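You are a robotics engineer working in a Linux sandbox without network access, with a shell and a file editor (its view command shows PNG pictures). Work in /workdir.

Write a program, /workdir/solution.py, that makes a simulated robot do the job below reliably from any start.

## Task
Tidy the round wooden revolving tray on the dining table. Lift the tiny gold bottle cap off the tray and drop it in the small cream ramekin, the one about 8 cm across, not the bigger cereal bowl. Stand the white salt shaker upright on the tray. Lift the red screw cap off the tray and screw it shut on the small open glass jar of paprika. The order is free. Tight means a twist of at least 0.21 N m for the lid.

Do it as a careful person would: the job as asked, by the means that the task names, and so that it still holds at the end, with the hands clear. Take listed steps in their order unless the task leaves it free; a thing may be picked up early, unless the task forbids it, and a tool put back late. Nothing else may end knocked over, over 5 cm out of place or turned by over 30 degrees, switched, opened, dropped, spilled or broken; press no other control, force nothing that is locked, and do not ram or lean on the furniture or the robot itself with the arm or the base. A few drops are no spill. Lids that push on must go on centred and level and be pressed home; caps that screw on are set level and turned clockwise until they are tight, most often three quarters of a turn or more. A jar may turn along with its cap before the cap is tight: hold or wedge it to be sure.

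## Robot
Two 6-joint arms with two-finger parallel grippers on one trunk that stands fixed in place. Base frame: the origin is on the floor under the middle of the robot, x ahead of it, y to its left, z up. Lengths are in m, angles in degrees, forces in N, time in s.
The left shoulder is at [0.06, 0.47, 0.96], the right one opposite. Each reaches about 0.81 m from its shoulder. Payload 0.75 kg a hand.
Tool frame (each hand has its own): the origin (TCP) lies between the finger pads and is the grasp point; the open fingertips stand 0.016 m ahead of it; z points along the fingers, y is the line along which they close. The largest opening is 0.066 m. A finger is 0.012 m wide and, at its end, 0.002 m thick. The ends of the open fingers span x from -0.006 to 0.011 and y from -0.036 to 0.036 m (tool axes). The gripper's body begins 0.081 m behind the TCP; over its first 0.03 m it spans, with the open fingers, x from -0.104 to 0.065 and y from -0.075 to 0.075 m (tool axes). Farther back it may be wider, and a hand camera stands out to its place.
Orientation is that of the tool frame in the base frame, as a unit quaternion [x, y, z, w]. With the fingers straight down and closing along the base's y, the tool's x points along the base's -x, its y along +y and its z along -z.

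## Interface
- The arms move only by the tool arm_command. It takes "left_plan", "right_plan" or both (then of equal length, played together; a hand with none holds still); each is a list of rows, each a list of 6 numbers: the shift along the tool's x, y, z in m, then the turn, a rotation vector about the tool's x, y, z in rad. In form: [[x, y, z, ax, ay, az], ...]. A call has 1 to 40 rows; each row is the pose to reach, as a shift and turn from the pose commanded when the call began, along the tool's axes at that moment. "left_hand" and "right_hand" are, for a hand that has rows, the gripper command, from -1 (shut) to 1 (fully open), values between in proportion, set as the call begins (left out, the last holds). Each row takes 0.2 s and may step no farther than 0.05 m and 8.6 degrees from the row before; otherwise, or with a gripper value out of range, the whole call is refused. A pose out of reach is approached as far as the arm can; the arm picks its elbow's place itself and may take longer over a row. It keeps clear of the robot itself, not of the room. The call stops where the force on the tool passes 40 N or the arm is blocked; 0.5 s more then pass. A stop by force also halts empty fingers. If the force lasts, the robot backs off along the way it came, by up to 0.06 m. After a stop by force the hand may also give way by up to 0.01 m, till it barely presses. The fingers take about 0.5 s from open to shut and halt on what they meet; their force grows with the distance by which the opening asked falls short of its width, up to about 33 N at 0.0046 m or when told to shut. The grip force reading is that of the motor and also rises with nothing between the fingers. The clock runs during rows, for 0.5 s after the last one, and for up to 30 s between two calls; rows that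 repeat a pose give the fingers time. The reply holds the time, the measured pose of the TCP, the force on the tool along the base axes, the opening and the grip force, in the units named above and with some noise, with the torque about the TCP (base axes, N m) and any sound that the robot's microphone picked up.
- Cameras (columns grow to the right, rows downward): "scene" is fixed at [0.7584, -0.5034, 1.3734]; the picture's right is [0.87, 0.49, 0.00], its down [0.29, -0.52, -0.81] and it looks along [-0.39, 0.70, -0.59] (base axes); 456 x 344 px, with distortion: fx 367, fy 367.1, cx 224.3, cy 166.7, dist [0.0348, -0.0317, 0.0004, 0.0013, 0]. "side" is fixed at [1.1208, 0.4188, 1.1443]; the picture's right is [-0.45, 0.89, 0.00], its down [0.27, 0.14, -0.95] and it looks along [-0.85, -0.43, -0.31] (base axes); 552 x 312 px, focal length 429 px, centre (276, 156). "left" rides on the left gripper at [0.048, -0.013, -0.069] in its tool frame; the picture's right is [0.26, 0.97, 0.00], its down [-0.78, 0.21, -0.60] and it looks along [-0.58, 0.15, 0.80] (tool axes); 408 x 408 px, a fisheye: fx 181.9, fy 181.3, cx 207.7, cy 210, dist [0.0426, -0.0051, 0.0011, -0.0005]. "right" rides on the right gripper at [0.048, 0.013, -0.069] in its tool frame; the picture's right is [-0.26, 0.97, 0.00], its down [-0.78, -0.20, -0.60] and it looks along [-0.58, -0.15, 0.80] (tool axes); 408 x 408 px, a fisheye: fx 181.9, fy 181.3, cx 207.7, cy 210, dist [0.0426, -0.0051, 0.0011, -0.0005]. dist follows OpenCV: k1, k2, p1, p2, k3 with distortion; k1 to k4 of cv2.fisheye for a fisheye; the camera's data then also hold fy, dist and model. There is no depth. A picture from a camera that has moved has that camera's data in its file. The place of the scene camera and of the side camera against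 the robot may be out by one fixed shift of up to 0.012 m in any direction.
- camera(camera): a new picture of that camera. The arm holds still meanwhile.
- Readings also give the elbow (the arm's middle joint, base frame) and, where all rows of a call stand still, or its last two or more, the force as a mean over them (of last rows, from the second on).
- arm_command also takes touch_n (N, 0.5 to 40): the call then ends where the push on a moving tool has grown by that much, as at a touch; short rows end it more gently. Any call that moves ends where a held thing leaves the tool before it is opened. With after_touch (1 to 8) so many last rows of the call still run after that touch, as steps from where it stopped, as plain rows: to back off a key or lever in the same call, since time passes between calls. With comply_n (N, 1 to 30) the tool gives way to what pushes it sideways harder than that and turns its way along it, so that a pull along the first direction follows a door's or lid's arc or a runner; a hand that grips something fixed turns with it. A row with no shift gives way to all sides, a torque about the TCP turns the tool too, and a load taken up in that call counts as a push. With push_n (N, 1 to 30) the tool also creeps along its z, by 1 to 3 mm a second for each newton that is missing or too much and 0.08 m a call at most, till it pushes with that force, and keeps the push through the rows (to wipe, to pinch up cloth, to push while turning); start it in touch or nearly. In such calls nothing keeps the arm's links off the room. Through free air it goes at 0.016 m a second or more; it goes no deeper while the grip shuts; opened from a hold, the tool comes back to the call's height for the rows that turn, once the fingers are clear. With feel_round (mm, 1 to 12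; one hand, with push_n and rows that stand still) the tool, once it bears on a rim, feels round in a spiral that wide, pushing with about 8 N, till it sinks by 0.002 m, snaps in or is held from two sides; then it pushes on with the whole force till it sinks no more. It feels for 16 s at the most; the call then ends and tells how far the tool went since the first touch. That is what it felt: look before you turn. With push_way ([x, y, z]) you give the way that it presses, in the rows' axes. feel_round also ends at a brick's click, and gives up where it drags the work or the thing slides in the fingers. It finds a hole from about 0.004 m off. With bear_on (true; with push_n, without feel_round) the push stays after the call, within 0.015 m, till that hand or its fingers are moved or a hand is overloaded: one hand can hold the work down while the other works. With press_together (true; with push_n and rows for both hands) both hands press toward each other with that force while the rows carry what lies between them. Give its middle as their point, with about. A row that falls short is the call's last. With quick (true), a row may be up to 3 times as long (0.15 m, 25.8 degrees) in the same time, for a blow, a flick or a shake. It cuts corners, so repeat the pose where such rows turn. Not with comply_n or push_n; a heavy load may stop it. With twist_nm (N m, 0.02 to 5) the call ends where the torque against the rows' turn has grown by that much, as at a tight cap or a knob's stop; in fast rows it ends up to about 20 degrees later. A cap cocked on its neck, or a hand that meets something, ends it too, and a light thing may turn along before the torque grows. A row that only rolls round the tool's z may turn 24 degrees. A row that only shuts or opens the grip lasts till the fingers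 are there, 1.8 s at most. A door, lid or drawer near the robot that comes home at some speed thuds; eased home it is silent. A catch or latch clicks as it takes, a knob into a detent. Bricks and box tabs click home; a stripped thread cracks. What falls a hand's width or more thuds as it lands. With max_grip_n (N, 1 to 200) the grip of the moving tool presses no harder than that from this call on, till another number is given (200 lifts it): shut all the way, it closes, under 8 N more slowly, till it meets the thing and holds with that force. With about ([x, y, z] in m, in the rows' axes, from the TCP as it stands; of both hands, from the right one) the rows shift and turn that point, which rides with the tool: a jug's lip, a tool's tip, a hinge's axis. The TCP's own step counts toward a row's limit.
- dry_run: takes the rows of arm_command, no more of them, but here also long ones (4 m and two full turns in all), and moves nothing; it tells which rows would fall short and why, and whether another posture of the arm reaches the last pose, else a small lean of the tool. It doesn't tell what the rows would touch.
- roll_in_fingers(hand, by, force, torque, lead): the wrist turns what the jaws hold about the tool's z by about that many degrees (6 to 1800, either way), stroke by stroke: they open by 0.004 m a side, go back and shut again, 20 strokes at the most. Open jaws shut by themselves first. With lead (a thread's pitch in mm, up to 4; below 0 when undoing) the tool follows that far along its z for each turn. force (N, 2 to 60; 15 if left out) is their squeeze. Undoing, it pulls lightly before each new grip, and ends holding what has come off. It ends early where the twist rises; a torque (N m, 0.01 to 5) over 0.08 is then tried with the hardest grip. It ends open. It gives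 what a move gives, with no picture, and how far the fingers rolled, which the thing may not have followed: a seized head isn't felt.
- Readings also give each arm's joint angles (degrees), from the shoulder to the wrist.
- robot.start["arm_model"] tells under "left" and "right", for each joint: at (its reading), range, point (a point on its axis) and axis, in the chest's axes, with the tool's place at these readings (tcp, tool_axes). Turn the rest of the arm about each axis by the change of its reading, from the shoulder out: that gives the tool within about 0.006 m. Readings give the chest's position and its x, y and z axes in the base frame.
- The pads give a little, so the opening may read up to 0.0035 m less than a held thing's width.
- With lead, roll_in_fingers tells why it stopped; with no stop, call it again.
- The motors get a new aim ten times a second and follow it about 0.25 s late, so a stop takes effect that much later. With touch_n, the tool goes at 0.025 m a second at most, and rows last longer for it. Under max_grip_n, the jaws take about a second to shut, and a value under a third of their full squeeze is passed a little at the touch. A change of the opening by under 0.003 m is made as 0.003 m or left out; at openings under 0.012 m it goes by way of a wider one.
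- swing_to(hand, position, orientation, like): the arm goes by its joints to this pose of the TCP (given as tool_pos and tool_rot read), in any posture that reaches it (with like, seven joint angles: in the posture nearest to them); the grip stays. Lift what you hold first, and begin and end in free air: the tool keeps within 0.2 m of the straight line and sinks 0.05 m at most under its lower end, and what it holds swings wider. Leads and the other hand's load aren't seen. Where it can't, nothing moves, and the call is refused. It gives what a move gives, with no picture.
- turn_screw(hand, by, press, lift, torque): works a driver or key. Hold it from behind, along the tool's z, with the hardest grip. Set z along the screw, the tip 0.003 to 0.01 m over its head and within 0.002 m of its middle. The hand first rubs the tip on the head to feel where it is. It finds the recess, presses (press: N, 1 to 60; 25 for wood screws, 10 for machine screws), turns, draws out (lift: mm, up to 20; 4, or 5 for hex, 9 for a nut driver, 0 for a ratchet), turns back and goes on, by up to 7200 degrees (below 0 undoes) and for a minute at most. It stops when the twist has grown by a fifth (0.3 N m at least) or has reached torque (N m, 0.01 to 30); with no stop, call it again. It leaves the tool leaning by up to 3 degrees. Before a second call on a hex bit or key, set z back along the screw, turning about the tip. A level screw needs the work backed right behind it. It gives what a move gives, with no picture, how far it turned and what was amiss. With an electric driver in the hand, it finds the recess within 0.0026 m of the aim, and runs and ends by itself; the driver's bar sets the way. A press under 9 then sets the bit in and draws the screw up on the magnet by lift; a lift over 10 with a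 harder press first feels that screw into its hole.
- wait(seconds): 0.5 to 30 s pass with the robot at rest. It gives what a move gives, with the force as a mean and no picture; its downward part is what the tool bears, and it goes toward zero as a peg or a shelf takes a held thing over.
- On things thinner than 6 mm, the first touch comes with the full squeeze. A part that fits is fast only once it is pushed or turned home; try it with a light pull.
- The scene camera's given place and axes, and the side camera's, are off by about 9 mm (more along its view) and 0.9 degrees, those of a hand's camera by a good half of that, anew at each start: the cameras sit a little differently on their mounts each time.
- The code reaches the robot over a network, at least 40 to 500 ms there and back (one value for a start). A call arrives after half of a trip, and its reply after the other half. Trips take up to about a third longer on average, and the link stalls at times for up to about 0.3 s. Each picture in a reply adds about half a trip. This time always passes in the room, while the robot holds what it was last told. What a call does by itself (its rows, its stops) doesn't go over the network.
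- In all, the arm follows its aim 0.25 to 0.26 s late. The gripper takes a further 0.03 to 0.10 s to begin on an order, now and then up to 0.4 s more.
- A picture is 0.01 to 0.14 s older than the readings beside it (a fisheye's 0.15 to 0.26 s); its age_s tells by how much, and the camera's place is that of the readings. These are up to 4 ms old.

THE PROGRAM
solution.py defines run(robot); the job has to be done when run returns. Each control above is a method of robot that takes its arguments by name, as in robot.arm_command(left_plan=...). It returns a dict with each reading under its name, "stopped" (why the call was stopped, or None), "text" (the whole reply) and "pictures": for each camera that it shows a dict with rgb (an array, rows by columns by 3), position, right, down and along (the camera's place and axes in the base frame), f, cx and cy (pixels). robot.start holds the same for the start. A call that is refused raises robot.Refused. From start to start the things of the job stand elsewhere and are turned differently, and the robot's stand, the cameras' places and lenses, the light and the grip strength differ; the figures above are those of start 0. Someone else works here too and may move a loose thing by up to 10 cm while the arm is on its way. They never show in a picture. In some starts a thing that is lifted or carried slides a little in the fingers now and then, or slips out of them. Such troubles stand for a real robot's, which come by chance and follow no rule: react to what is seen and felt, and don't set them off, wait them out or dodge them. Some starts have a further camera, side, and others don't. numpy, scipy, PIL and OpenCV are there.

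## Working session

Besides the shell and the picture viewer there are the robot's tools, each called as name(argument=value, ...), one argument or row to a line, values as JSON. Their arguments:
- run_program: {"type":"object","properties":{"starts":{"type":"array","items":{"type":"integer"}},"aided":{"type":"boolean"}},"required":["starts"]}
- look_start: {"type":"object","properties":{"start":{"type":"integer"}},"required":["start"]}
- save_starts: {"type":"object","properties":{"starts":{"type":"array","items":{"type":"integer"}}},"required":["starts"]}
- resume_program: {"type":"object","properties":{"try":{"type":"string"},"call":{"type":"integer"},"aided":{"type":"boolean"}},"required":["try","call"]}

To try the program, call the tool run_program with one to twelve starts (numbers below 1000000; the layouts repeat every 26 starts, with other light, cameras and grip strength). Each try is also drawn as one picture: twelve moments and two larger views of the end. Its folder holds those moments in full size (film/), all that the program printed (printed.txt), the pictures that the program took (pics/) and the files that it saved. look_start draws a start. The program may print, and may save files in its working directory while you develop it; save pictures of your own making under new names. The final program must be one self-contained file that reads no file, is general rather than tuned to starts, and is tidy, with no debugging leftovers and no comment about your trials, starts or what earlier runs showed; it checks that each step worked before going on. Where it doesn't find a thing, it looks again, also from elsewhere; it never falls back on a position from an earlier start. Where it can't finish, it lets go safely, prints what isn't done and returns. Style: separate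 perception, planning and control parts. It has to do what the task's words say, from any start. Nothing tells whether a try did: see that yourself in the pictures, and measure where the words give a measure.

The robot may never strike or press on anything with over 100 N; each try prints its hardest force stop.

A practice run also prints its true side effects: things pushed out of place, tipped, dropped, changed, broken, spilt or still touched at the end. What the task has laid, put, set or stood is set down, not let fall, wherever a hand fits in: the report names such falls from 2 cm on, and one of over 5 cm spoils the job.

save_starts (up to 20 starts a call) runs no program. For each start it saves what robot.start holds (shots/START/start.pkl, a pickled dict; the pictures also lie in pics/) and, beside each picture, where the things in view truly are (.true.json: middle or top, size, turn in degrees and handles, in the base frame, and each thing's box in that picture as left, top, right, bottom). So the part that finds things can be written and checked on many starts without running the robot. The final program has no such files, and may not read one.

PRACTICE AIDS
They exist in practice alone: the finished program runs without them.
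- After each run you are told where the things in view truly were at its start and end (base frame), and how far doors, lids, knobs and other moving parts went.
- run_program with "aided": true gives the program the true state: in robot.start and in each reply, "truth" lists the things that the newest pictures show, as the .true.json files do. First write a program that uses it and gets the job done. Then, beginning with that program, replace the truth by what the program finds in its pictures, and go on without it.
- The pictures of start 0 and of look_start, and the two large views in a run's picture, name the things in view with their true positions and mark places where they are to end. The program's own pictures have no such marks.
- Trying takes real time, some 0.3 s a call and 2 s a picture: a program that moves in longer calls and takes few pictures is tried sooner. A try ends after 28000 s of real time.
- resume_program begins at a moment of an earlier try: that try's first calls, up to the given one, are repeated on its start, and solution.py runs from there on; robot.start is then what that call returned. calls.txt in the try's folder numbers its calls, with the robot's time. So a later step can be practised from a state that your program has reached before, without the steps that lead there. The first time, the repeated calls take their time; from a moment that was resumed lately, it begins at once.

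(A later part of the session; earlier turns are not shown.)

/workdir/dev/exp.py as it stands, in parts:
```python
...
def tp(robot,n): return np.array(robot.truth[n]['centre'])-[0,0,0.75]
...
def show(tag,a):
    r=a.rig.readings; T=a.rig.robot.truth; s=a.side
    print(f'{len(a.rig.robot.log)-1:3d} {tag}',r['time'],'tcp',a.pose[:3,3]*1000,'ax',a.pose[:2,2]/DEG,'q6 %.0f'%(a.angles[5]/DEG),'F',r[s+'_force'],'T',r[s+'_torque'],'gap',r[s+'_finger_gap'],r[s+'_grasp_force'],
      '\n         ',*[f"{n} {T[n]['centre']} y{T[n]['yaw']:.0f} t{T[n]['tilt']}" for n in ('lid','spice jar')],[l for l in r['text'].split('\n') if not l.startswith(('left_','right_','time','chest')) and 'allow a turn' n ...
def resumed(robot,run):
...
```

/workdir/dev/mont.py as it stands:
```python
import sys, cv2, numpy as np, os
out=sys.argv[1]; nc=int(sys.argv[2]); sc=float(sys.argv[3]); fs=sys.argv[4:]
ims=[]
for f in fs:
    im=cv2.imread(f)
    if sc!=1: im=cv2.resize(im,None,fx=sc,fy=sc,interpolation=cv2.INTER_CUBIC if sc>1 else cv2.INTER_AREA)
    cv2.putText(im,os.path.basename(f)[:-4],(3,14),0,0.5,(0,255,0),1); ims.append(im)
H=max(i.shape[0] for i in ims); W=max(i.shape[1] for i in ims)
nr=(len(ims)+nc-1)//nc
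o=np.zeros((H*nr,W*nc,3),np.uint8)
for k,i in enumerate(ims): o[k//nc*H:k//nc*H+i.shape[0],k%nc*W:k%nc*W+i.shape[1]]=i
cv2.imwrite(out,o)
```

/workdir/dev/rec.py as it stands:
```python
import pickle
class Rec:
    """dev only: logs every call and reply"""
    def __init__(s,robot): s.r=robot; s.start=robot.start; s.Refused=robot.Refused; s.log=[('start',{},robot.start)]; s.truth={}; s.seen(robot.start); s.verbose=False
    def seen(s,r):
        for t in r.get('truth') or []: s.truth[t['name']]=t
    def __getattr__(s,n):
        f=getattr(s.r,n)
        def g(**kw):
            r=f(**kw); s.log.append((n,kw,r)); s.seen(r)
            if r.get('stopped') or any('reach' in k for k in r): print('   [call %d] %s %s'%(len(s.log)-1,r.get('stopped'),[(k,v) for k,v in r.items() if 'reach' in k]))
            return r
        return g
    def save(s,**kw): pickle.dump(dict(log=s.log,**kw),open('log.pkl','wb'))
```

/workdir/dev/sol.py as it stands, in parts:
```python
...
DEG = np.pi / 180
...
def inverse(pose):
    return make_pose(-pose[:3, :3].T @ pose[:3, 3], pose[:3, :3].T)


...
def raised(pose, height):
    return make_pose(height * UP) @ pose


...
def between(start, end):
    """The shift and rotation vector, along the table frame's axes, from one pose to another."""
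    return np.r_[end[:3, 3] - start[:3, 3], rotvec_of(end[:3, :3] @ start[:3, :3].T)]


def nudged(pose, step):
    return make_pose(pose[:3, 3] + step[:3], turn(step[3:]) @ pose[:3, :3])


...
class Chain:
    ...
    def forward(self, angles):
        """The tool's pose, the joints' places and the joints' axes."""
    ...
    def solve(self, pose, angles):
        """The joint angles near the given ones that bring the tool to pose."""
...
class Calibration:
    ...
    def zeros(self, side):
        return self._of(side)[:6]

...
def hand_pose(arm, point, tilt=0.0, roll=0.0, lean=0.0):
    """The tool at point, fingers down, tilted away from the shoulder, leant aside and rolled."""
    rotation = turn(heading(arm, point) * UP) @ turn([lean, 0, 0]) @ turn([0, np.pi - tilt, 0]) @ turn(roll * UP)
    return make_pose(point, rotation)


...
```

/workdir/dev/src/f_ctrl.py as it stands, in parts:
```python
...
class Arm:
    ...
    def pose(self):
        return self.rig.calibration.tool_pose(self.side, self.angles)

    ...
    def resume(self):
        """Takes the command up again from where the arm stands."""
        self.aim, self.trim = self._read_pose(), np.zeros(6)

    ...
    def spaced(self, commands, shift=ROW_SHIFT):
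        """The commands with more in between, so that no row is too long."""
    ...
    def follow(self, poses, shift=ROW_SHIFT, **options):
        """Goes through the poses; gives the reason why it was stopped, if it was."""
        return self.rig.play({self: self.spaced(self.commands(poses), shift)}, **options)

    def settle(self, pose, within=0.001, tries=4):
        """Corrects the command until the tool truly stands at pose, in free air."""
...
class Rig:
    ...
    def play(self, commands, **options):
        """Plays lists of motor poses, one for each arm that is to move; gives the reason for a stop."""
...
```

```bash
cd /workdir; cat runs/012_start8/printed.txt | cut -c1-220
```

```text
  0 start 60.5 tcp [256.93 177.38 124.94] ax [0.04 0.  ] q6 0 F [-2.5, 3.4, 3.5] T [-0.2, -0.26, 0.0] gap 0.0379 33.0 
          lid [0.257, 0.174, 0.867] y31 t0 spice jar [0.256, 0.174, 0.8] y153 t0 ['taken']
=== offset [2, 0]
  8 over 67.2 tcp [258.   178.09 122.73] ax [ 0.18 -0.21] q6 0 F [-2.2, 4.6, 2.5] T [-0.3, -0.14, 0.03] gap 0.0379 32.5 
          lid [0.258, 0.175, 0.865] y31 t1 spice jar [0.256, 0.174, 0.8] y153 t0 []
   [call 9] stopped in row 3 (left hand): the force on the tool changed by as much as was asked; the commanded pose now lies on the row's line, as far along as the tool got []
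  9 down 68.7 tcp [257.59 177.4  116.85] ax [0.04 0.25] q6 0 F [0.4, 1.6, -1.9] T [-0.33, -0.14, 0.03] gap 0.0379 32.8 
          lid [0.257, 0.175, 0.859] y31 t0 spice jar [0.256, 0.174, 0.8] y153 t1 ["stopped in row 3 (left hand): the force on the tool changed by as much as was asked; the commanded pose now lies on the row's line, as fa
=== offset [0, -2]
 17 over 75.6 tcp [256.53 176.59 121.35] ax [-0.16  0.36] q6 1 F [-1.5, 4.2, 2.3] T [0.19, 0.22, 0.01] gap 0.0379 33.6 
          lid [0.256, 0.174, 0.864] y31 t0 spice jar [0.256, 0.174, 0.8] y153 t0 []
 18 down 76.8 tcp [258.12 173.1  116.92] ax [ 0.29 -0.27] q6 1 F [0.3, 0.0, 8.1] T [0.24, 0.25, -0.01] gap 0.0379 33.2 
          lid [0.258, 0.17, 0.859] y31 t1 spice jar [0.256, 0.174, 0.8] y153 t0 []
   [call 19] stopped in row 2 (left hand): the force on the tool changed by as much as was asked; the commanded pose now lies on the row's line, as far along as the tool got []
 19 down 78.2 tcp [259.02 171.7  116.71] ax [ 0.74 -0.63] q6 1 F [0.2, 2.0, -0.9] T [-0.31, -0.1, 0.03] gap 0.0379 33.1 
          lid [0.259, 0.169, 0.859] y31 t1 spice jar [0.256, 0.174, 0.8] y153 t0 ["stopped in row 2 (left hand): the force on the tool changed by as much as was asked; the commanded pose now lies on the row's line, as fa
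=== offset [3, 0]
 28 over 85.7 tcp [257.8  178.2  121.45] ax [-0.42  0.37] q6 -0 F [-4.8, 5.1, 0.7] T [0.13, 0.0, -0.05] gap 0.0379 33.1 
          lid [0.258, 0.175, 0.864] y30 t3 spice jar [0.256, 0.174, 0.8] y153 t0 []
 29 down 86.9 tcp [260.48 174.62 116.82] ax [ 0.23 -0.37] q6 0 F [0.6, -0.9, 6.1] T [0.21, 0.25, 0.02] gap 0.0379 33.1 
          lid [0.26, 0.172, 0.859] y30 t2 spice jar [0.256, 0.174, 0.8] y153 t0 []
   [call 30] stopped in row 2 (left hand): the force on the tool changed by as much as was asked; the commanded pose now lies on the row's line, as far along as the tool got []
 30 down 88.3 tcp [260.97 173.11 116.79] ax [ 0.31 -0.93] q6 -0 F [-0.2, -0.5, 2.3] T [-0.01, -0.08, -0.05] gap 0.0379 33.7 
          lid [0.261, 0.17, 0.859] y30 t1 spice jar [0.256, 0.173, 0.8] y153 t1 ["stopped in row 2 (left hand): the force on the tool changed by as much as was asked; the commanded pose now lies on the row's line, as far
=== offset [0, 3]
 37 over 94.0 tcp [256.28 180.57 123.84] ax [ 0.23 -0.36] q6 0 F [-1.8, 1.9, 4.6] T [0.19, 0.04, 0.0] gap 0.0379 32.8 
          lid [0.256, 0.178, 0.866] y31 t2 spice jar [0.256, 0.174, 0.8] y153 t0 []
 38 down 95.3 tcp [257.04 179.29 117.14] ax [ 0.33 -0.42] q6 0 F [0.9, -1.8, 9.1] T [0.19, 0.16, -0.01] gap 0.0379 33.2 
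          lid [0.257, 0.176, 0.86] y31 t2 spice jar [0.256, 0.174, 0.8] y153 t0 []
   [call 39] stopped in row 2 (left hand): the force on the tool changed by as much as was asked; the commanded pose now lies on the row's line, as far along as the tool got []
 39 down 96.6 tcp [257.55 177.59 117.02] ax [ 0.62 -0.84] q6 0 F [-0.2, 0.8, 0.0] T [-0.3, -0.04, 0.0] gap 0.0379 33.2 
          lid [0.257, 0.174, 0.859] y30 t1 spice jar [0.256, 0.173, 0.8] y153 t1 ["stopped in row 2 (left hand): the force on the tool changed by as much as was asked; the commanded pose now lies on the row's line, as fa
=== offset [-4, 0]
 48 over 104.2 tcp [251.84 178.75 123.16] ax [0.2  0.05] q6 1 F [-5.1, 7.1, 1.8] T [-0.18, -0.21, -0.04] gap 0.0379 33.2 
          lid [0.251, 0.176, 0.866] y30 t2 spice jar [0.256, 0.174, 0.8] y153 t0 []
 49 down 105.5 tcp [252.9  176.86 117.45] ax [ 0.29 -0.27] q6 1 F [1.0, -1.2, 8.3] T [0.26, 0.04, -0.04] gap 0.0379 32.7 
          lid [0.253, 0.174, 0.86] y30 t2 spice jar [0.256, 0.174, 0.8] y153 t0 []
   [call 50] stopped in row 2 (left hand): the force on the tool changed by as much as was asked; the commanded pose now lies on the row's line, as far along as the tool got []
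 50 down 106.8 tcp [254.8  174.97 117.22] ax [ 0.84 -0.95] q6 1 F [1.0, -1.1, 0.7] T [-0.09, -0.22, 0.01] gap 0.0379 32.9 
          lid [0.255, 0.172, 0.859] y31 t1 spice jar [0.257, 0.173, 0.8] y153 t2 ["stopped in row 2 (left hand): the force on the tool changed by as much as was asked; the commanded pose now lies on the row's line, as fa
=== offset [0, -5]
 58 over 113.6 tcp [254.77 173.88 121.14] ax [-0.25  0.42] q6 1 F [-2.1, 2.8, 0.1] T [-0.29, -0.13, 0.0] gap 0.0379 33.3 
          lid [0.255, 0.171, 0.863] y30 t3 spice jar [0.256, 0.174, 0.8] y153 t0 []
 59 down 114.8 tcp [256.54 171.59 117.22] ax [-0.01 -0.11] q6 1 F [0.3, -0.8, 6.6] T [0.21, 0.24, 0.07] gap 0.0379 32.8 
          lid [0.256, 0.169, 0.86] y30 t2 spice jar [0.256, 0.174, 0.8] y153 t0 []
   [call 60] stopped in row 2 (left hand): the force on the tool changed by as much as was asked; the commanded pose now lies on the row's line, as far along as the tool got []
 60 down 116.2 tcp [258.04 170.5  116.91] ax [ 0.44 -0.47] q6 1 F [0.0, -1.2, 1.3] T [0.02, -0.18, -0.04] gap 0.0379 33.2 
          lid [0.258, 0.167, 0.859] y30 t2 spice jar [0.257, 0.173, 0.8] y153 t1 ["stopped in row 2 (left hand): the force on the tool changed by as much as was asked; the commanded pose now lies on the row's line, as fa
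```

```bash
cd /workdir; cat > solution.py <<'EOF'
import sys; sys.path.insert(0,'/workdir/dev')
from exp import *
def run(robot):
    robot,rig,D=resumed(robot,'008_start8'); a=rig.arms['left']; show('start',a)
    P=a.pose.copy(); off0=P[:2,3]-tp(robot,'lid')[:2]
    for d in ([2,0],[0,-1],[-3,0],[0,4]):
        print('=== offset',d)
        Q=P.copy(); Q[:2,3]=tp(robot,'spice jar')[:2]+off0+np.array(d)/1000; Q[2,3]=0.135
        a.follow([Q]); a.settle(Q); Q[2,3]=0.123; a.follow([Q]); a.settle(Q); show('over',a)
        Q[2,3]=0.114; a.follow([Q],shift=0.003); show('down',a)
        r=robot.arm_command(left_plan=[[0]*6]*3,push_n=8,feel_round=4); rig.readings.update(r); show('felt',a); print([k for k in r])
        a.resume()
        Q[2,3]=0.145; a.follow([Q]); show('up',a)
EOF
```

```text
(no output)
```

resume_program(
  try="runs/008_start8",
  call=59,
  aided=true,
)

```text
start 8: the program ran to its end; ended at 167 s after 44 calls; force stops 0; side effects: spice jar was pushed out of place; spice jar/cap is still touched; picture: runs/013_start8/film.png
truly, at the start (base frame, m): bottle cap middle [0.606, 0.175, 0.78], turned 36.0 degrees; ramekin middle [0.442, 0.327, 0.77], turned -34.0 degrees; salt shaker middle [0.635, -0.134, 0.791], turned -159.0 degrees; middle of the revolving tray top [0.54, 0.097, 0.777], turned 45.0 degrees; spice jar middle [0.256, 0.174, 0.8], turned 153.0 degrees; lid middle [0.455, 0.111, 0.786], turned 45.0 degrees; revolving tray top middle [0.54, 0.097, 0.772], turned to -0.0 degrees (shut 0.0, open 360.0); blue dish cloth middle [0.656, 0.403, 0.751], its own corners [[0.878, 0.412, 0.751], [0.655, 0.617, 0.752], [0.445, 0.396, 0.751], [0.669, 0.192, 0.751]], 100% lying open
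truly, at the end (base frame, m): bottle cap middle [0.606, 0.175, 0.78], turned 36.0 degrees; ramekin middle [0.442, 0.327, 0.77], turned -34.0 degrees; salt shaker middle [0.635, -0.134, 0.791], turned -159.0 degrees; middle of the revolving tray top [0.54, 0.097, 0.777], turned 45.0 degrees; spice jar middle [0.231, 0.218, 0.828], turned -166.0 degrees; lid middle [0.233, 0.215, 0.875], turned 26.0 degrees; revolving tray top middle [0.54, 0.097, 0.772], turned to 0.1 degrees (shut 0.0, open 360.0)
truly, parts that move: revolving tray top turns from 0 (shut) to 360 (open) degrees: -0 at the start, -0 to 0.1 on the way, 0.1 at the end
p 0.0379 32.5 
          lid [0.242, 0.193, 0.86] y29 t1 spice jar [0.242, 0.194, 0.812] y170 t1 []
 33 felt 140.5 tcp [237.77 195.29 102.07] ax [ 0.78 -0.55] q6 2 F [6.6, -8.2, 16.4] T [0.37, 0.09, -0.06] gap 0.0378 31.8 
          lid [0.238, 0.193, 0.847] y28 t1 spice jar [0.238, 0.193, 0.8] y-180 t1 ['the left tool went since the first touch: [-0.0041, -0.0007, -0.0015]']
['stopped', 'text', 'time', 'left_tool_pos', 'left_tool_rot', 'left_force', 'left_mean force', 'left_torque', 'left_finger_gap', 'left_grasp_force', 'left_joint angles', 'left_elbow', 'right_tool_pos', 'right_tool_rot', 'right_force', 'right_mean force', 'right_torque', 'right_finger_gap', 'right_grasp_force', 'right_joint angles', 'right_elbow', "left joints allow a turn about the tool's z of", 'the left tool went since the first touch', 'chest position', 'chest axes', 'truth', 'pictures']
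 34 up 141.3 tcp [233.22 204.16 124.75] ax [-1.74  2.5 ] q6 1 F [0.7, -2.1, -10.3] T [-0.14, -0.17, 0.0] gap 0.0378 33.0 
          lid [0.233, 0.202, 0.87] y27 t3 spice jar [0.232, 0.204, 0.823] y180 t3 []
=== offset [0, 4]
 41 over 147.2 tcp [231.95 212.23 122.41] ax [-0.13 -0.06] q6 0 F [-5.5, 6.1, 1.2] T [-0.2, -0.22, -0.02] gap 0.0378 33.0 
          lid [0.232, 0.21, 0.867] y28 t0 spice jar [0.232, 0.209, 0.82] y-180 t0 []
 42 down 148.4 tcp [232.7  211.35 115.31] ax [-0.19 -0.16] q6 0 F [0.1, -1.8, 5.5] T [0.31, 0.1, -0.04] gap 0.0378 32.5 
          lid [0.233, 0.209, 0.861] y28 t0 spice jar [0.233, 0.209, 0.813] y-180 t0 []
 43 felt 166.4 tcp [236.12 212.89 100.12] ax [-0.04 -0.8 ] q6 -2 F [-10.7, 8.3, 11.6] T [-0.12, 0.16, 0.05] gap 0.0375 31.2 
          lid [0.236, 0.21, 0.847] y24 t1 spice jar [0.235, 0.211, 0.8] y-167 t1 ['the left tool went since the first touch: [0.0028, 0.0027, -0.0018]']
['stopped', 'text', 'time', 'left_tool_pos', 'left_tool_rot', 'left_force', 'left_mean force', 'left_torque', 'left_finger_gap', 'left_grasp_force', 'left_joint angles', 'left_elbow', 'right_tool_pos', 'right_tool_rot', 'right_force', 'right_mean force', 'right_torque', 'right_finger_gap', 'right_grasp_force', 'right_joint angles', 'right_elbow', "left joints allow a turn about the tool's z of", 'the left tool went since the first touch', 'chest position', 'chest axes', 'truth', 'pictures']
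 44 up 167.2 tcp [232.59 217.45 126.99] ax [-1.36  2.53] q6 1 F [1.0, -0.7, -11.1] T [-0.26, -0.07, 0.04] gap 0.0374 31.0 
          lid [0.233, 0.215, 0.874] y26 t4 spice jar [0.231, 0.218, 0.827] y-166 t4 []
```

```bash
cd /workdir; cat runs/013_start8/printed.txt | cut -c1-420
```

```text
  0 start 60.5 tcp [256.93 177.38 124.94] ax [0.04 0.  ] q6 0 F [-2.5, 3.4, 3.5] T [-0.2, -0.26, 0.0] gap 0.0379 33.0 
          lid [0.257, 0.174, 0.867] y31 t0 spice jar [0.256, 0.174, 0.8] y153 t0 ['taken']
=== offset [2, 0]
 10 over 69.1 tcp [256.5  177.89 121.64] ax [-0.32  0.06] q6 0 F [-5.2, 5.7, 1.3] T [-0.19, -0.21, 0.02] gap 0.0379 33.1 
          lid [0.256, 0.175, 0.864] y31 t0 spice jar [0.256, 0.174, 0.8] y153 t0 []
 11 down 70.3 tcp [257.77 175.91 114.44] ax [-0.33  0.05] q6 0 F [0.7, -0.5, 6.6] T [0.32, 0.13, -0.05] gap 0.0379 32.3 
          lid [0.257, 0.173, 0.857] y31 t0 spice jar [0.256, 0.174, 0.8] y153 t0 []
 12 felt 88.1 tcp [257.22 175.41 104.75] ax [ 0.69 -0.48] q6 2 F [5.9, 1.7, 15.9] T [0.38, -0.21, -0.02] gap 0.0379 32.6 
          lid [0.257, 0.172, 0.848] y31 t0 spice jar [0.257, 0.173, 0.8] y153 t1 ['the left tool went since the first touch: [-0.0002, -0.0002, -0.0006]']
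['stopped', 'text', 'time', 'left_tool_pos', 'left_tool_rot', 'left_force', 'left_mean force', 'left_torque', 'left_finger_gap', 'left_grasp_force', 'left_joint angles', 'left_elbow', 'right_tool_pos', 'right_tool_rot', 'right_force', 'right_mean force', 'right_torque', 'right_finger_gap', 'right_grasp_force', 'right_joint angles', 'right_elbow', "left joints allow a turn about the tool's z of", 'the left tool went s
 13 up 89.0 tcp [247.57 181.76 122.44] ax [-2.09  2.57] q6 0 F [0.2, -1.1, -10.0] T [-0.17, -0.17, 0.0] gap 0.0379 33.0 
          lid [0.247, 0.179, 0.865] y30 t4 spice jar [0.245, 0.182, 0.818] y153 t4 []
=== offset [0, -1]
 20 over 94.8 tcp [245.   184.4  123.08] ax [ 0.09 -0.16] q6 1 F [-2.5, 1.7, 3.8] T [-0.23, -0.21, 0.0] gap 0.0379 33.3 
          lid [0.245, 0.182, 0.866] y30 t0 spice jar [0.245, 0.182, 0.819] y153 t0 []
 21 down 96.0 tcp [244.85 184.13 114.9 ] ax [-0.02 -0.11] q6 1 F [0.1, -0.9, 4.4] T [0.32, 0.1, 0.01] gap 0.0379 32.4 
          lid [0.245, 0.181, 0.858] y30 t0 spice jar [0.245, 0.181, 0.81] y153 t0 []
 22 felt 113.8 tcp [241.85 184.23 103.  ] ax [ 0.04 -0.94] q6 0 F [-9.3, 2.8, 16.7] T [0.28, 0.55, -0.16] gap 0.0379 32.9 
          lid [0.242, 0.181, 0.847] y29 t0 spice jar [0.241, 0.181, 0.8] y169 t0 ['the left tool went since the first touch: [-0.0033, 0.0003, -0.0011]']
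['stopped', 'text', 'time', 'left_tool_pos', 'left_tool_rot', 'left_force', 'left_mean force', 'left_torque', 'left_finger_gap', 'left_grasp_force', 'left_joint angles', 'left_elbow', 'right_tool_pos', 'right_tool_rot', 'right_force', 'right_mean force', 'right_torque', 'right_finger_gap', 'right_grasp_force', 'right_joint angles', 'right_elbow', "left joints allow a turn about the tool's z of", 'the left tool went s
 23 up 114.7 tcp [247.07 192.15 123.38] ax [-1.61  2.54] q6 1 F [-0.1, -1.1, -10.0] T [-0.24, -0.1, 0.03] gap 0.0379 33.0 
          lid [0.246, 0.19, 0.867] y30 t4 spice jar [0.245, 0.193, 0.82] y170 t4 []
=== offset [-3, 0]
 31 over 121.4 tcp [241.18 196.98 122.94] ax [ 0.24 -0.11] q6 1 F [-2.1, 3.5, 1.9] T [-0.21, -0.03, 0.0] gap 0.0379 32.8 
          lid [0.241, 0.194, 0.867] y29 t1 spice jar [0.241, 0.195, 0.82] y170 t1 []
 32 down 122.7 tcp [241.94 196.2  115.85] ax [ 0.03 -0.01] q6 1 F [0.5, -1.4, 5.2] T [0.23, 0.18, 0.02] gap 0.0379 32.5 
          lid [0.242, 0.193, 0.86] y29 t1 spice jar [0.242, 0.194, 0.812] y170 t1 []
 33 felt 140.5 tcp [237.77 195.29 102.07] ax [ 0.78 -0.55] q6 2 F [6.6, -8.2, 16.4] T [0.37, 0.09, -0.06] gap 0.0378 31.8 
          lid [0.238, 0.193, 0.847] y28 t1 spice jar [0.238, 0.193, 0.8] y-180 t1 ['the left tool went since the first touch: [-0.0041, -0.0007, -0.0015]']
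['stopped', 'text', 'time', 'left_tool_pos', 'left_tool_rot', 'left_force', 'left_mean force', 'left_torque', 'left_finger_gap', 'left_grasp_force', 'left_joint angles', 'left_elbow', 'right_tool_pos', 'right_tool_rot', 'right_force', 'right_mean force', 'right_torque', 'right_finger_gap', 'right_grasp_force', 'right_joint angles', 'right_elbow', "left joints allow a turn about the tool's z of", 'the left tool went s
 34 up 141.3 tcp [233.22 204.16 124.75] ax [-1.74  2.5 ] q6 1 F [0.7, -2.1, -10.3] T [-0.14, -0.17, 0.0] gap 0.0378 33.0 
          lid [0.233, 0.202, 0.87] y27 t3 spice jar [0.232, 0.204, 0.823] y180 t3 []
=== offset [0, 4]
 41 over 147.2 tcp [231.95 212.23 122.41] ax [-0.13 -0.06] q6 0 F [-5.5, 6.1, 1.2] T [-0.2, -0.22, -0.02] gap 0.0378 33.0 
          lid [0.232, 0.21, 0.867] y28 t0 spice jar [0.232, 0.209, 0.82] y-180 t0 []
 42 down 148.4 tcp [232.7  211.35 115.31] ax [-0.19 -0.16] q6 0 F [0.1, -1.8, 5.5] T [0.31, 0.1, -0.04] gap 0.0378 32.5 
          lid [0.233, 0.209, 0.861] y28 t0 spice jar [0.233, 0.209, 0.813] y-180 t0 []
 43 felt 166.4 tcp [236.12 212.89 100.12] ax [-0.04 -0.8 ] q6 -2 F [-10.7, 8.3, 11.6] T [-0.12, 0.16, 0.05] gap 0.0375 31.2 
          lid [0.236, 0.21, 0.847] y24 t1 spice jar [0.235, 0.211, 0.8] y-167 t1 ['the left tool went since the first touch: [0.0028, 0.0027, -0.0018]']
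['stopped', 'text', 'time', 'left_tool_pos', 'left_tool_rot', 'left_force', 'left_mean force', 'left_torque', 'left_finger_gap', 'left_grasp_force', 'left_joint angles', 'left_elbow', 'right_tool_pos', 'right_tool_rot', 'right_force', 'right_mean force', 'right_torque', 'right_finger_gap', 'right_grasp_force', 'right_joint angles', 'right_elbow', "left joints allow a turn about the tool's z of", 'the left tool went s
 44 up 167.2 tcp [232.59 217.45 126.99] ax [-1.36  2.53] q6 1 F [1.0, -0.7, -11.1] T [-0.26, -0.07, 0.04] gap 0.0374 31.0 
          lid [0.233, 0.215, 0.874] y26 t4 spice jar [0.231, 0.218, 0.827] y-166 t4 []
```

```bash
cd /workdir; cat > solution.py <<'EOF'
import sys; sys.path.insert(0,'/workdir/dev')
from exp import *
def run(robot):
    robot,rig,D=resumed(robot,'008_start8'); a=rig.arms['left']; show('start',a)
    cal=rig.calibration; Z=cal.zeros('left')
    X=np.zeros((6,2)); X[:,1]=np.array([.15,.85,.4,.25,.25,.25])*DEG
    C=np.zeros((6,2,2)); C[:,0,0]=(0.7*DEG)**2; C[:,1,1]=(0.3*X[:,1])**2
    def move(P,relax=True):
        q0=a.angles; p0=a.pose; st=between(p0,P); n=int(np.linalg.norm(st[:3])/0.02)+1
        q=q0.copy(); way=np.zeros(6); cm=[]
        for k in range(n):
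            qn=a.chain.solve(inverse(cal.to_table)@nudged(p0,st*(k+1)/n),q+Z)-Z
            way=np.clip(way+(qn-q)/(0.04*DEG),-1,1); q=qn
            cm.append(a.chain.forward(q+X[:,0]+X[:,1]*way)[0])
        cm+= [cm[-1]]*2
        if relax: cm.append(a.chain.forward(q+X[:,0])[0])
        rig.play({a:a.spaced(cm)})
        e=q-a.angles
        for j in range(6):
            C[j,0,0]+=(0.02*abs(q[j]-q0[j]))**2+(0.02*DEG)**2; C[j,1,1]+=(0.01*DEG)**2
            if abs(way[j])<1: continue
            H=np.array([1,way[j]]); K=C[j]@H/(H@C[j]@H+(0.04*DEG)**2); X[j]+=K*e[j]; C[j]-=np.outer(K,H@C[j])
        print('t %.1f'%rig.readings['time'],'want',st[:3]*1000,'err',between(P,a.pose)[:3]*1000,'dq',(q-q0)/DEG,'e',e/DEG,'\n        bias',X[:,0]/DEG,'band',X[:,1]/DEG)
    P=raised(a.pose,0.03)
    for d in ([0,0,0],[0,0,-10],[0,0,0],[0,0,-10],[0,0,-10],[0,0,-10],[2,0,-10],[2,0,-10],[2,2,-10],[2,2,-10],[0,2,-12],[0,2,-12],[0,1,-12],[-1,1,-12],[-1,1,-16],[-1,1,-20],[-1,1,10],[-1,1,10],[-1,1,0],[-1,1,-10]):
        move(nudged(P,np.r_[np.array(d)/1000,0,0,0]))
    p=a.pose; rig.readings.update(robot.wait(seconds=3)); print('creep',between(p,a.pose)[:3]*1000)
    P=hand_pose(a,np.array([0.5,0.1,0.12]))
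    for d in ([0,0,0],[0,0,0],[0,0,-10],[0,0,-10],[2,0,-10],[2,0,-10],[2,2,-10],[2,2,-10],[0,2,-12],[0,2,-12],[0,1,-12],[-1,1,-12],[-1,1,-16],[-1,1,-20],[-1,1,10],[-1,1,10],[-1,1,0],[-1,1,-10]):
        move(nudged(P,np.r_[np.array(d)/1000,0,0,0]))
    p=a.pose; rig.readings.update(robot.wait(seconds=3)); print('creep',between(p,a.pose)[:3]*1000)
EOF
```

```text
(no output)
```

resume_program(
  try="runs/008_start8",
  call=59,
  aided=true,
)

```text
start 8: the program ran to its end; ended at 126 s after 40 calls; force stops 0; side effects: spice jar/cap is still touched; picture: runs/014_start8/film.png
truly, at the start (base frame, m): bottle cap middle [0.606, 0.175, 0.78], turned 36.0 degrees; ramekin middle [0.442, 0.327, 0.77], turned -34.0 degrees; salt shaker middle [0.635, -0.134, 0.791], turned -159.0 degrees; middle of the revolving tray top [0.54, 0.097, 0.777], turned 45.0 degrees; spice jar middle [0.256, 0.174, 0.8], turned 153.0 degrees; lid middle [0.455, 0.111, 0.786], turned 45.0 degrees; revolving tray top middle [0.54, 0.097, 0.772], turned to -0.0 degrees (shut 0.0, open 360.0); blue dish cloth middle [0.656, 0.403, 0.751], its own corners [[0.878, 0.412, 0.751], [0.655, 0.617, 0.752], [0.445, 0.396, 0.751], [0.669, 0.192, 0.751]], 100% lying open
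truly, at the end (base frame, m): bottle cap middle [0.606, 0.175, 0.78], turned 36.0 degrees; ramekin middle [0.442, 0.327, 0.77], turned -34.0 degrees; salt shaker middle [0.635, -0.134, 0.791], turned -159.0 degrees; middle of the revolving tray top [0.54, 0.097, 0.777], turned 45.0 degrees; spice jar middle [0.256, 0.174, 0.8], turned 153.0 degrees; lid middle [0.498, 0.096, 0.855], turned 46.0 degrees; revolving tray top middle [0.54, 0.097, 0.772], turned to 0.1 degrees (shut 0.0, open 360.0); blue dish cloth middle [0.656, 0.403, 0.751], its own corners [[0.878, 0.412, 0.751], [0.655, 0.617, 0.752], [0.445, 0.396, 0.751], [0.669, 0.192, 0.751]], 100% lying open; sugar tin lid middle [0.921, 0.068, 0.831], turned 45.0 degrees; sugar tin middle [0.921, 0.068, 0.787], turned 45.0 degrees
truly, parts that move: revolving tray top turns from 0 (shut) to 360 (open) degrees: -0 at the start, -0 to 0.1 on the way, 0.1 at the end
17  3.37] err [-0.52  0.07 -2.28] dq [-0.08 -0.49  0.29  0.15 -0.25 -0.28] e [-0.04  0.   -0.45  0.05  0.39  0.28] 
        bias [ 0.07 -1.63 -0.47 -0.05  0.03 -0.16] band [0.14 1.32 0.32 0.15 0.15 0.22]
t 108.9 want [-1.48 -0.07  0.28] err [-1.13  0.16 -1.07] dq [ 0.08 -0.46  0.83  0.05 -0.42  0.4 ] e [-0.1   0.05 -0.3   0.12  0.06 -0.15] 
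        bias [ 0.03 -1.62 -0.59 -0.    0.05 -0.22] band [0.12 1.32 0.3  0.17 0.15 0.19]
t 110.4 want [ 1.13 -0.16  1.07] err [0.48 0.26 1.22] dq [-0.1   0.05 -0.3   0.12  0.06 -0.15] e [ 0.03 -0.08  0.39  0.05 -0.36 -0.01] 
        bias [ 0.04 -1.65 -0.42  0.01 -0.09 -0.22] band [0.11 1.3  0.2  0.17 0.06 0.19]
t 111.8 want [-0.48 -1.26 -1.22] err [ 0.09 -0.54  0.41] dq [ 0.11  0.14 -0.04  0.05 -0.15  0.07] e [-0.04  0.12 -0.15  0.02  0.24  0.03] 
        bias [ 0.02 -1.61 -0.47  0.02 -0.01 -0.21] band [0.1  1.32 0.23 0.18 0.02 0.19]
t 113.2 want [-1.09  0.54 -0.41] err [-0.52  0.85 -0.67] dq [ 0.02 -0.15  0.36  0.02 -0.01  0.09] e [-0.01  0.06 -0.25  0.12 -0.01  0.05] 
        bias [ 0.02 -1.58 -0.57  0.02 -0.01 -0.19] band [0.1  1.3  0.18 0.18 0.02 0.2 ]
t 114.7 want [ 0.52 -0.85 -3.33] err [ 1.17 -0.53  1.3 ] dq [-0.01  0.24  0.18  0.12 -0.61  0.05] e [ 0.05  0.06  0.14 -0.04  0.16 -0.33] 
        bias [ 0.02 -1.56 -0.52  0.    0.06 -0.3 ] band [ 0.1   1.31  0.2   0.17 -0.01  0.16]
t 116.1 want [-1.17  0.53 -5.3 ] err [ 0.56 -0.02  1.22] dq [ 0.05  0.25  0.55 -0.04 -0.44 -0.33] e [ 0.   -0.02  0.27  0.09 -0.19  0.08] 
        bias [ 0.02 -1.57 -0.42  0.04 -0.02 -0.27] band [0.1  1.31 0.23 0.15 0.01 0.15]
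t 117.7 want [-0.56  0.02 28.78] err [ 0.39  0.08 -0.39] dq [ 0.   -1.11 -3.38  0.09  4.56  0.08] e [ 0.05 -0.11  0.14 -0.05 -0.04  0.09] 
        bias [ 0.02 -1.62 -0.32  0.02 -0.05 -0.24] band [0.1  1.33 0.21 0.14 0.01 0.16]
t 119.3 want [-0.39 -0.08  0.39] err [ 0.8  -0.12  2.61] dq [ 0.05 -0.11  0.14 -0.05 -0.04  0.09] e [ 0.05 -0.08  0.65 -0.01 -0.47  0.08] 
        bias [ 0.04 -1.65 -0.02  0.02 -0.05 -0.21] band [0.11 1.34 0.34 0.14 0.01 0.17]
t 120.8 want [ -0.8    0.12 -12.61] err [-1.56  0.51 -1.27] dq [ 0.05  0.2   2.03 -0.01 -2.13  0.08] e [-0.08 -0.01 -0.23  0.04 -0.17  0.09] 
        bias [ 0.02 -1.65 -0.15  0.02 -0.15 -0.19] band [0.1  1.34 0.32 0.14 0.04 0.18]
t 122.2 want [ 1.56 -0.51 -8.73] err [-0.6  -0.06  1.12] dq [-0.08  0.36  0.99  0.04 -1.75  0.09] e [-0.02  0.18 -0.13 -0.06 -0.05 -0.05] 
        bias [ 0.01 -1.59 -0.22 -0.01 -0.19 -0.2 ] band [0.11 1.37 0.31 0.13 0.04 0.18]
creep [0.6 0.  0.8]
```

```bash
cd /workdir; cat $(ls -d runs/* | tail -1)/printed.txt | cut -c1-220
```

```text
  0 start 60.5 tcp [256.93 177.38 124.94] ax [0.04 0.  ] q6 0 F [-2.5, 3.4, 3.5] T [-0.2, -0.26, 0.0] gap 0.0379 33.0 
          lid [0.257, 0.174, 0.867] y31 t0 spice jar [0.256, 0.174, 0.8] y153 t0 ['taken']
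t 62.2 want [ 0.  0. 30.] err [-2.14  1.45 -8.68] dq [-0.   -3.11 -2.46  0.    5.57 -0.  ] e [-0.15 -1.34 -0.1  -0.03 -0.09 -0.17] 
        bias [ 0.   -1.18 -0.1   0.   -0.09  0.  ] band [0.15 1.01 0.4  0.25 0.25 0.25]
t 63.6 want [ 2.14 -1.45 -1.32] err [ 0.43 -0.35 -0.22] dq [-0.15 -0.36  0.78 -0.03 -1.95 -0.17] e [-0.04 -0.14  0.14  0.14 -0.06 -0.15] 
        bias [-0.04 -1.25 -0.03  0.   -0.12 -0.15] band [0.15 1.02 0.47 0.25 0.27 0.25]
t 65.1 want [-0.43  0.35 10.22] err [-0.02  0.12  0.65] dq [-0.04 -1.12 -0.74  0.14  1.8  -0.15] e [ 0.11  0.14 -0.05 -0.2   0.01  0.16] 
        bias [ 0.01 -1.18 -0.05 -0.2  -0.11 -0.06] band [0.15 1.01 0.48 0.25 0.28 0.25]
t 66.5 want [  0.02  -0.12 -10.65] err [-0.88  1.94 -0.11] dq [ 0.11  1.12  0.83 -0.2  -1.85  0.16] e [-0.1   0.33 -0.48  0.33  0.14 -0.3 ] 
        bias [-0.04 -1.02 -0.24 -0.03 -0.03 -0.21] band [0.11 1.17 0.37 0.11 0.25 0.11]
t 67.9 want [ 0.88 -1.94  0.11] err [-0.38  0.35  0.28] dq [-0.1   0.33 -0.48  0.33  0.14 -0.3 ] e [-0.    0.05 -0.01 -0.04 -0.14 -0.01] 
        bias [-0.04 -1.   -0.25 -0.04 -0.09 -0.22] band [0.11 1.18 0.37 0.1  0.21 0.11]
t 69.4 want [ 0.38 -0.35 -0.28] err [ 0.22 -0.14 -1.72] dq [-0.    0.05 -0.01 -0.04 -0.14 -0.01] e [ 0.01 -0.36  0.11  0.01 -0.01 -0.03] 
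        bias [-0.04 -1.11 -0.25 -0.04 -0.1  -0.22] band [0.11 1.12 0.37 0.1  0.22 0.11]
t 70.8 want [1.78 0.14 1.72] err [ 0.23 -0.15  1.77] dq [-0.26 -0.18 -0.14  0.01  0.06 -0.3 ] e [-0.11  0.22  0.09  0.27 -0.16 -0.39] 
        bias [-0.08 -1.02 -0.21 -0.04 -0.15 -0.37] band [0.12 1.06 0.36 0.1  0.18 0.17]
t 72.2 want [-0.23  0.15 -1.77] err [ 0.31 -0.14 -0.04] dq [-0.11  0.22  0.09  0.27 -0.16 -0.39] e [ 0.08 -0.02  0.02 -0.1   0.05  0.1 ] 
        bias [-0.05 -1.03 -0.2  -0.09 -0.14 -0.33] band [0.12 1.06 0.36 0.08 0.17 0.16]
t 73.7 want [-0.31  2.14  0.04] err [ 0.38 -0.53 -0.73] dq [-0.11 -0.29  0.4  -0.1  -0.05 -0.09] e [ 0.05 -0.15  0.05 -0.1   0.15  0.08] 
        bias [-0.04 -1.09 -0.19 -0.13 -0.09 -0.31] band [0.11 1.09 0.37 0.11 0.15 0.16]
t 75.1 want [-0.38  0.53  0.73] err [-0.3   0.55  0.09] dq [ 0.05 -0.15  0.05 -0.1   0.15  0.08] e [-0.18  0.16 -0.21  0.39  0.14 -0.41] 
        bias [-0.11 -1.03 -0.26 -0.   -0.04 -0.48] band [0.06 1.07 0.34 0.04 0.18 0.03]
t 76.6 want [-1.7  -0.55 -2.09] err [ 0.4  -0.14  0.09] dq [ 0.09  0.18  0.21  0.39 -0.31 -0.14] e [-0.05 -0.17  0.25  0.2  -0.29 -0.19] 
        bias [-0.13 -1.09 -0.17  0.07 -0.14 -0.54] band [0.05 1.03 0.37 0.08 0.23 0.07]
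t 78.1 want [-0.4   0.14 -0.09] err [ 0.19 -0.55  0.08] dq [-0.05 -0.17  0.25  0.2  -0.29 -0.19] e [-0.03 -0.08  0.13  0.02 -0.05  0.08] 
        bias [-0.14 -1.12 -0.13  0.08 -0.16 -0.51] band [0.06 1.05 0.38 0.09 0.24 0.05]
t 79.5 want [-0.19 -0.45 -0.08] err [-0.01 -0.05  0.07] dq [ 0.06  0.05 -0.05  0.02  0.    0.18] e [ 0.1   0.06 -0.07 -0.22  0.11  0.35] 
        bias [-0.1  -1.1  -0.16  0.08 -0.16 -0.38] band [0.08 1.06 0.4  0.09 0.24 0.13]
t 80.9 want [-0.99  0.05 -0.07] err [-0.19  0.35 -0.31] dq [ 0.24 -0.03  0.06 -0.22  0.08  0.48] e [-0.03 -0.06  0.01  0.08 -0.11  0.16] 
        bias [-0.11 -1.1  -0.15  0.11 -0.2  -0.33] band [0.07 1.06 0.4  0.07 0.21 0.16]
t 82.5 want [ 0.19 -0.35 -3.69] err [-0.43  0.85  0.19] dq [-0.03  0.36  0.34  0.08 -0.85  0.16] e [ 0.01  0.17 -0.2   0.02  0.03 -0.02] 
        bias [-0.11 -1.03 -0.22  0.12 -0.19 -0.34] band [0.07 1.08 0.38 0.07 0.21 0.15]
t 83.9 want [ 0.43 -0.85 -4.19] err [-0.24 -0.73  0.09] dq [ 0.01  0.6   0.12  0.02 -0.72 -0.02] e [-0.02 -0.09  0.15 -0.17 -0.1   0.06] 
        bias [-0.11 -1.07 -0.17  0.12 -0.23 -0.34] band [0.07 1.07 0.39 0.07 0.22 0.15]
t 85.5 want [ 0.24  0.73 29.91] err [ 0.14 -1.22 -0.15] dq [-0.02 -3.05 -2.49 -0.17  5.49  0.06] e [-0.03 -0.22  0.27 -0.13 -0.09  0.13] 
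        bias [-0.11 -1.22 -0.01  0.06 -0.3  -0.28] band [0.07 1.1  0.35 0.1  0.22 0.17]
t 87.0 want [-0.14  1.22  0.15] err [-0.06 -0.92  1.04] dq [-0.02 -0.22  0.27 -0.13 -0.09  0.13] e [-0.01  0.18 -0.02 -0.17  0.2  -0.25] 
        bias [-0.11 -1.14 -0.02  0.   -0.2  -0.37] band [0.07 1.09 0.35 0.12 0.18 0.15]
t 88.4 want [  0.06   0.92 -11.04] err [-1.03  1.11 -0.32] dq [-0.01  1.11  0.92 -0.17 -1.67 -0.24] e [-0.08  0.13 -0.24  0.09 -0.04  0.08] 
        bias [-0.11 -1.08 -0.12  0.03 -0.22 -0.34] band [0.07 1.11 0.32 0.11 0.18 0.12]
t 89.8 want [ 1.03 -1.11 -9.68] err [ 0.22 -0.45 -0.32] dq [-0.08  1.11  0.64  0.09 -1.9   0.08] e [ 0.01 -0.17  0.16 -0.04 -0.09 -0.  ] 
        bias [-0.11 -1.15 -0.05  0.02 -0.28 -0.34] band [0.07 1.09 0.33 0.1  0.19 0.12]
creep [ 0.39 -0.1   0.09]
t 97.3 want [243.46 -77.82 -24.7 ] err [-0.08  1.43 -4.68] dq [-15.97  46.08 -73.17  -0.11  27.33  -0.04] e [ 0.13 -0.27 -0.38 -0.07  0.28  0.19] 
        bias [ 0.02 -1.42 -0.44 -0.01 -0.   -0.28] band [0.07 1.09 0.33 0.11 0.19 0.15]
t 98.8 want [ 0.08 -1.43  4.68] err [ 0.64  0.53 -3.29] dq [ 0.13 -0.27 -0.38 -0.07  0.28  0.19] e [ 0.11 -0.31 -0.04 -0.1   0.23  0.18] 
        bias [ 0.07 -1.58 -0.46 -0.04  0.12 -0.22] band [0.1  1.16 0.34 0.13 0.19 0.17]
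t 100.3 want [-0.64 -0.53 -6.71] err [0.4  0.65 0.11] dq [ 0.11  0.04  1.21 -0.1  -1.37  0.18] e [ 0.1   0.03 -0.04 -0.06 -0.    0.17] 
        bias [ 0.11 -1.57 -0.48 -0.06  0.12 -0.16] band [0.11 1.16 0.33 0.13 0.19 0.18]
t 101.7 want [-0.4  -0.65 -0.11] err [0.   0.35 0.21] dq [ 0.1   0.03 -0.04 -0.06 -0.    0.17] e [ 0.03  0.21 -0.36 -0.02  0.25  0.1 ] 
        bias [ 0.12 -1.57 -0.62 -0.06  0.12 -0.13] band [0.12 1.16 0.39 0.13 0.19 0.19]
t 103.1 want [ 2.   -0.35 -0.21] err [ 0.54 -1.25  3.79] dq [-0.1   0.76 -1.43 -0.02  0.77 -0.02] e [-0.05  0.14  0.46 -0.04 -0.24  0.02] 
        bias [ 0.1  -1.51 -0.4  -0.06  0.01 -0.13] band [0.13 1.18 0.34 0.13 0.15 0.19]
t 104.5 want [-0.54  1.25 -3.79] err [0.02 0.05 1.7 ] dq [-0.05  0.14  0.46 -0.04 -0.24  0.02] e [ 0.01  0.2  -0.05 -0.02 -0.04 -0.03] 
        bias [ 0.11 -1.43 -0.42 -0.07 -0.01 -0.13] band [0.13 1.2  0.33 0.14 0.16 0.19]
t 106.0 want [-0.02  1.95 -1.7 ] err [-0.62  0.17 -3.37] dq [-0.14 -0.27  0.84 -0.02 -0.48 -0.19] e [-0.08 -0.49  0.29  0.15 -0.25 -0.28] 
        bias [ 0.08 -1.63 -0.3  -0.07 -0.1  -0.26] band [0.14 1.32 0.37 0.14 0.2  0.27]
t 107.5 want [ 0.62 -0.17  3.37] err [-0.52  0.07 -2.28] dq [-0.08 -0.49  0.29  0.15 -0.25 -0.28] e [-0.04  0.   -0.45  0.05  0.39  0.28] 
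        bias [ 0.07 -1.63 -0.47 -0.05  0.03 -0.16] band [0.14 1.32 0.32 0.15 0.15 0.22]
t 108.9 want [-1.48 -0.07  0.28] err [-1.13  0.16 -1.07] dq [ 0.08 -0.46  0.83  0.05 -0.42  0.4 ] e [-0.1   0.05 -0.3   0.12  0.06 -0.15] 
        bias [ 0.03 -1.62 -0.59 -0.    0.05 -0.22] band [0.12 1.32 0.3  0.17 0.15 0.19]
t 110.4 want [ 1.13 -0.16  1.07] err [0.48 0.26 1.22] dq [-0.1   0.05 -0.3   0.12  0.06 -0.15] e [ 0.03 -0.08  0.39  0.05 -0.36 -0.01] 
        bias [ 0.04 -1.65 -0.42  0.01 -0.09 -0.22] band [0.11 1.3  0.2  0.17 0.06 0.19]
t 111.8 want [-0.48 -1.26 -1.22] err [ 0.09 -0.54  0.41] dq [ 0.11  0.14 -0.04  0.05 -0.15  0.07] e [-0.04  0.12 -0.15  0.02  0.24  0.03] 
        bias [ 0.02 -1.61 -0.47  0.02 -0.01 -0.21] band [0.1  1.32 0.23 0.18 0.02 0.19]
t 113.2 want [-1.09  0.54 -0.41] err [-0.52  0.85 -0.67] dq [ 0.02 -0.15  0.36  0.02 -0.01  0.09] e [-0.01  0.06 -0.25  0.12 -0.01  0.05] 
        bias [ 0.02 -1.58 -0.57  0.02 -0.01 -0.19] band [0.1  1.3  0.18 0.18 0.02 0.2 ]
t 114.7 want [ 0.52 -0.85 -3.33] err [ 1.17 -0.53  1.3 ] dq [-0.01  0.24  0.18  0.12 -0.61  0.05] e [ 0.05  0.06  0.14 -0.04  0.16 -0.33] 
        bias [ 0.02 -1.56 -0.52  0.    0.06 -0.3 ] band [ 0.1   1.31  0.2   0.17 -0.01  0.16]
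t 116.1 want [-1.17  0.53 -5.3 ] err [ 0.56 -0.02  1.22] dq [ 0.05  0.25  0.55 -0.04 -0.44 -0.33] e [ 0.   -0.02  0.27  0.09 -0.19  0.08] 
        bias [ 0.02 -1.57 -0.42  0.04 -0.02 -0.27] band [0.1  1.31 0.23 0.15 0.01 0.15]
t 117.7 want [-0.56  0.02 28.78] err [ 0.39  0.08 -0.39] dq [ 0.   -1.11 -3.38  0.09  4.56  0.08] e [ 0.05 -0.11  0.14 -0.05 -0.04  0.09] 
        bias [ 0.02 -1.62 -0.32  0.02 -0.05 -0.24] band [0.1  1.33 0.21 0.14 0.01 0.16]
t 119.3 want [-0.39 -0.08  0.39] err [ 0.8  -0.12  2.61] dq [ 0.05 -0.11  0.14 -0.05 -0.04  0.09] e [ 0.05 -0.08  0.65 -0.01 -0.47  0.08] 
        bias [ 0.04 -1.65 -0.02  0.02 -0.05 -0.21] band [0.11 1.34 0.34 0.14 0.01 0.17]
t 120.8 want [ -0.8    0.12 -12.61] err [-1.56  0.51 -1.27] dq [ 0.05  0.2   2.03 -0.01 -2.13  0.08] e [-0.08 -0.01 -0.23  0.04 -0.17  0.09] 
        bias [ 0.02 -1.65 -0.15  0.02 -0.15 -0.19] band [0.1  1.34 0.32 0.14 0.04 0.18]
t 122.2 want [ 1.56 -0.51 -8.73] err [-0.6  -0.06  1.12] dq [-0.08  0.36  0.99  0.04 -1.75  0.09] e [-0.02  0.18 -0.13 -0.06 -0.05 -0.05] 
        bias [ 0.01 -1.59 -0.22 -0.01 -0.19 -0.2 ] band [0.11 1.37 0.31 0.13 0.04 0.18]
creep [0.6 0.  0.8]
```

```bash
cd /workdir; ls runs/007_start6/pics | grep png | tr '\n' ' '; echo; ls runs/008_start8/pics | grep png | tr '\n' ' '; cat runs/007_start6/solution.py; python3 dev/mont.py /tmp/a.png 5 0.9 $(ls runs/007_start6/pics/*.png | tail -20)
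```

```text
000_left.png 000_right.png 000_scene.png 000_side.png 002_left.png 003_right.png 006_left.png 007_right.png 009_left.png 010_right.png 013_left.png 014_right.png 016_left.png 017_right.png 020_left.png 021_right.png 023_left.png 024_right.png 027_left.png 028_right.png 030_left.png 031_right.png 032_scene.png 033_side.png 035_right.png 038_right.png 043_left.png 047_right.png 049_right.png 053_right.png 055_right.png 059_right.png 061_right.png 
000_left.png 000_right.png 000_scene.png 000_side.png 002_left.png 003_right.png 006_left.png 007_right.png 009_left.png 010_right.png 013_left.png 014_right.png 016_left.png 017_right.png 020_left.png 021_right.png 023_left.png 024_right.png 027_left.png 028_right.png 030_left.png 031_right.png 035_left.png 038_left.png 052_left.png 054_left.png 056_left.png 064_left.png 068_left.png 069_side.png import sys,time; sys.path.insert(0,'/workdir/dev')
from sol import *
from rec import Rec
np.set_printoptions(precision=2,suppress=True,linewidth=200)
def tilt_for(arm,p):
    for t in range(0,75,3):
        if np.linalg.norm(wrist(arm,hand_pose(arm,p,t*DEG))-arm.shoulder)<0.585: return t*DEG
def run(robot):
    robot=Rec(robot); rig=Rig(robot); shots=[]; views=[]
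    try:
        for stop in SURVEY:
            rig.play({a:a.spaced(a.commands(arc(a,a.pose,survey_pose(a,stop))+[survey_pose(a,stop)])) for a in rig.arms.values()})
            for s,a in rig.arms.items(): shots.append((s,a.angles,rig.picture(s)))
        t=time.time(); n=rig.calibration.fit(shots); v=rig.calibration.values
        print('calib',n,time.time()-t,'call',len(robot.log)-1)
        for k in (0,12): print(v[k:k+6]/DEG,v[k+6:k+9]*1000,v[k+9:k+12]/DEG)
        print('table',v[-1]*1000)
        rig.picture('scene')
        if 'side' in robot.start['pictures']: rig.picture('side')
        T=robot.truth; cur=None
        for name,hs in (('spice jar',(0.2,0.145)),('ramekin',(0.17,)),('lid',(0.17,0.09)),('bottle cap',(0.16,0.07)),('salt shaker',(0.2,0.125))):
            c=np.array(T[name]['centre']); a=min(rig.arms.values(),key=lambda a:np.linalg.norm((a.shoulder-c)[:2]))
            if cur is not None and cur is not a: cur.follow(arc(cur,cur.pose,survey_pose(cur,SURVEY[-1])))
            cur=a
            for h in hs+hs[:1]*(len(hs)>1):
                c=np.array(T[name]['centre']); p=np.r_[c[:2],h]; P=hand_pose(a,p,tilt_for(a,p))
                a.follow(arc(a,a.pose,P)+[P])
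                if not(len(hs)>1 and views and views[-1][0]==name and h==hs[0]): views.append((name,a.side,a.pose,a.look(),dict(T)))
    finally:
        robot.save(shots=[(s,q,v.__dict__) for s,q,v in shots],values=rig.calibration.values,views=[(n,s,p,v.__dict__,t) for n,s,p,v,t in views])
```

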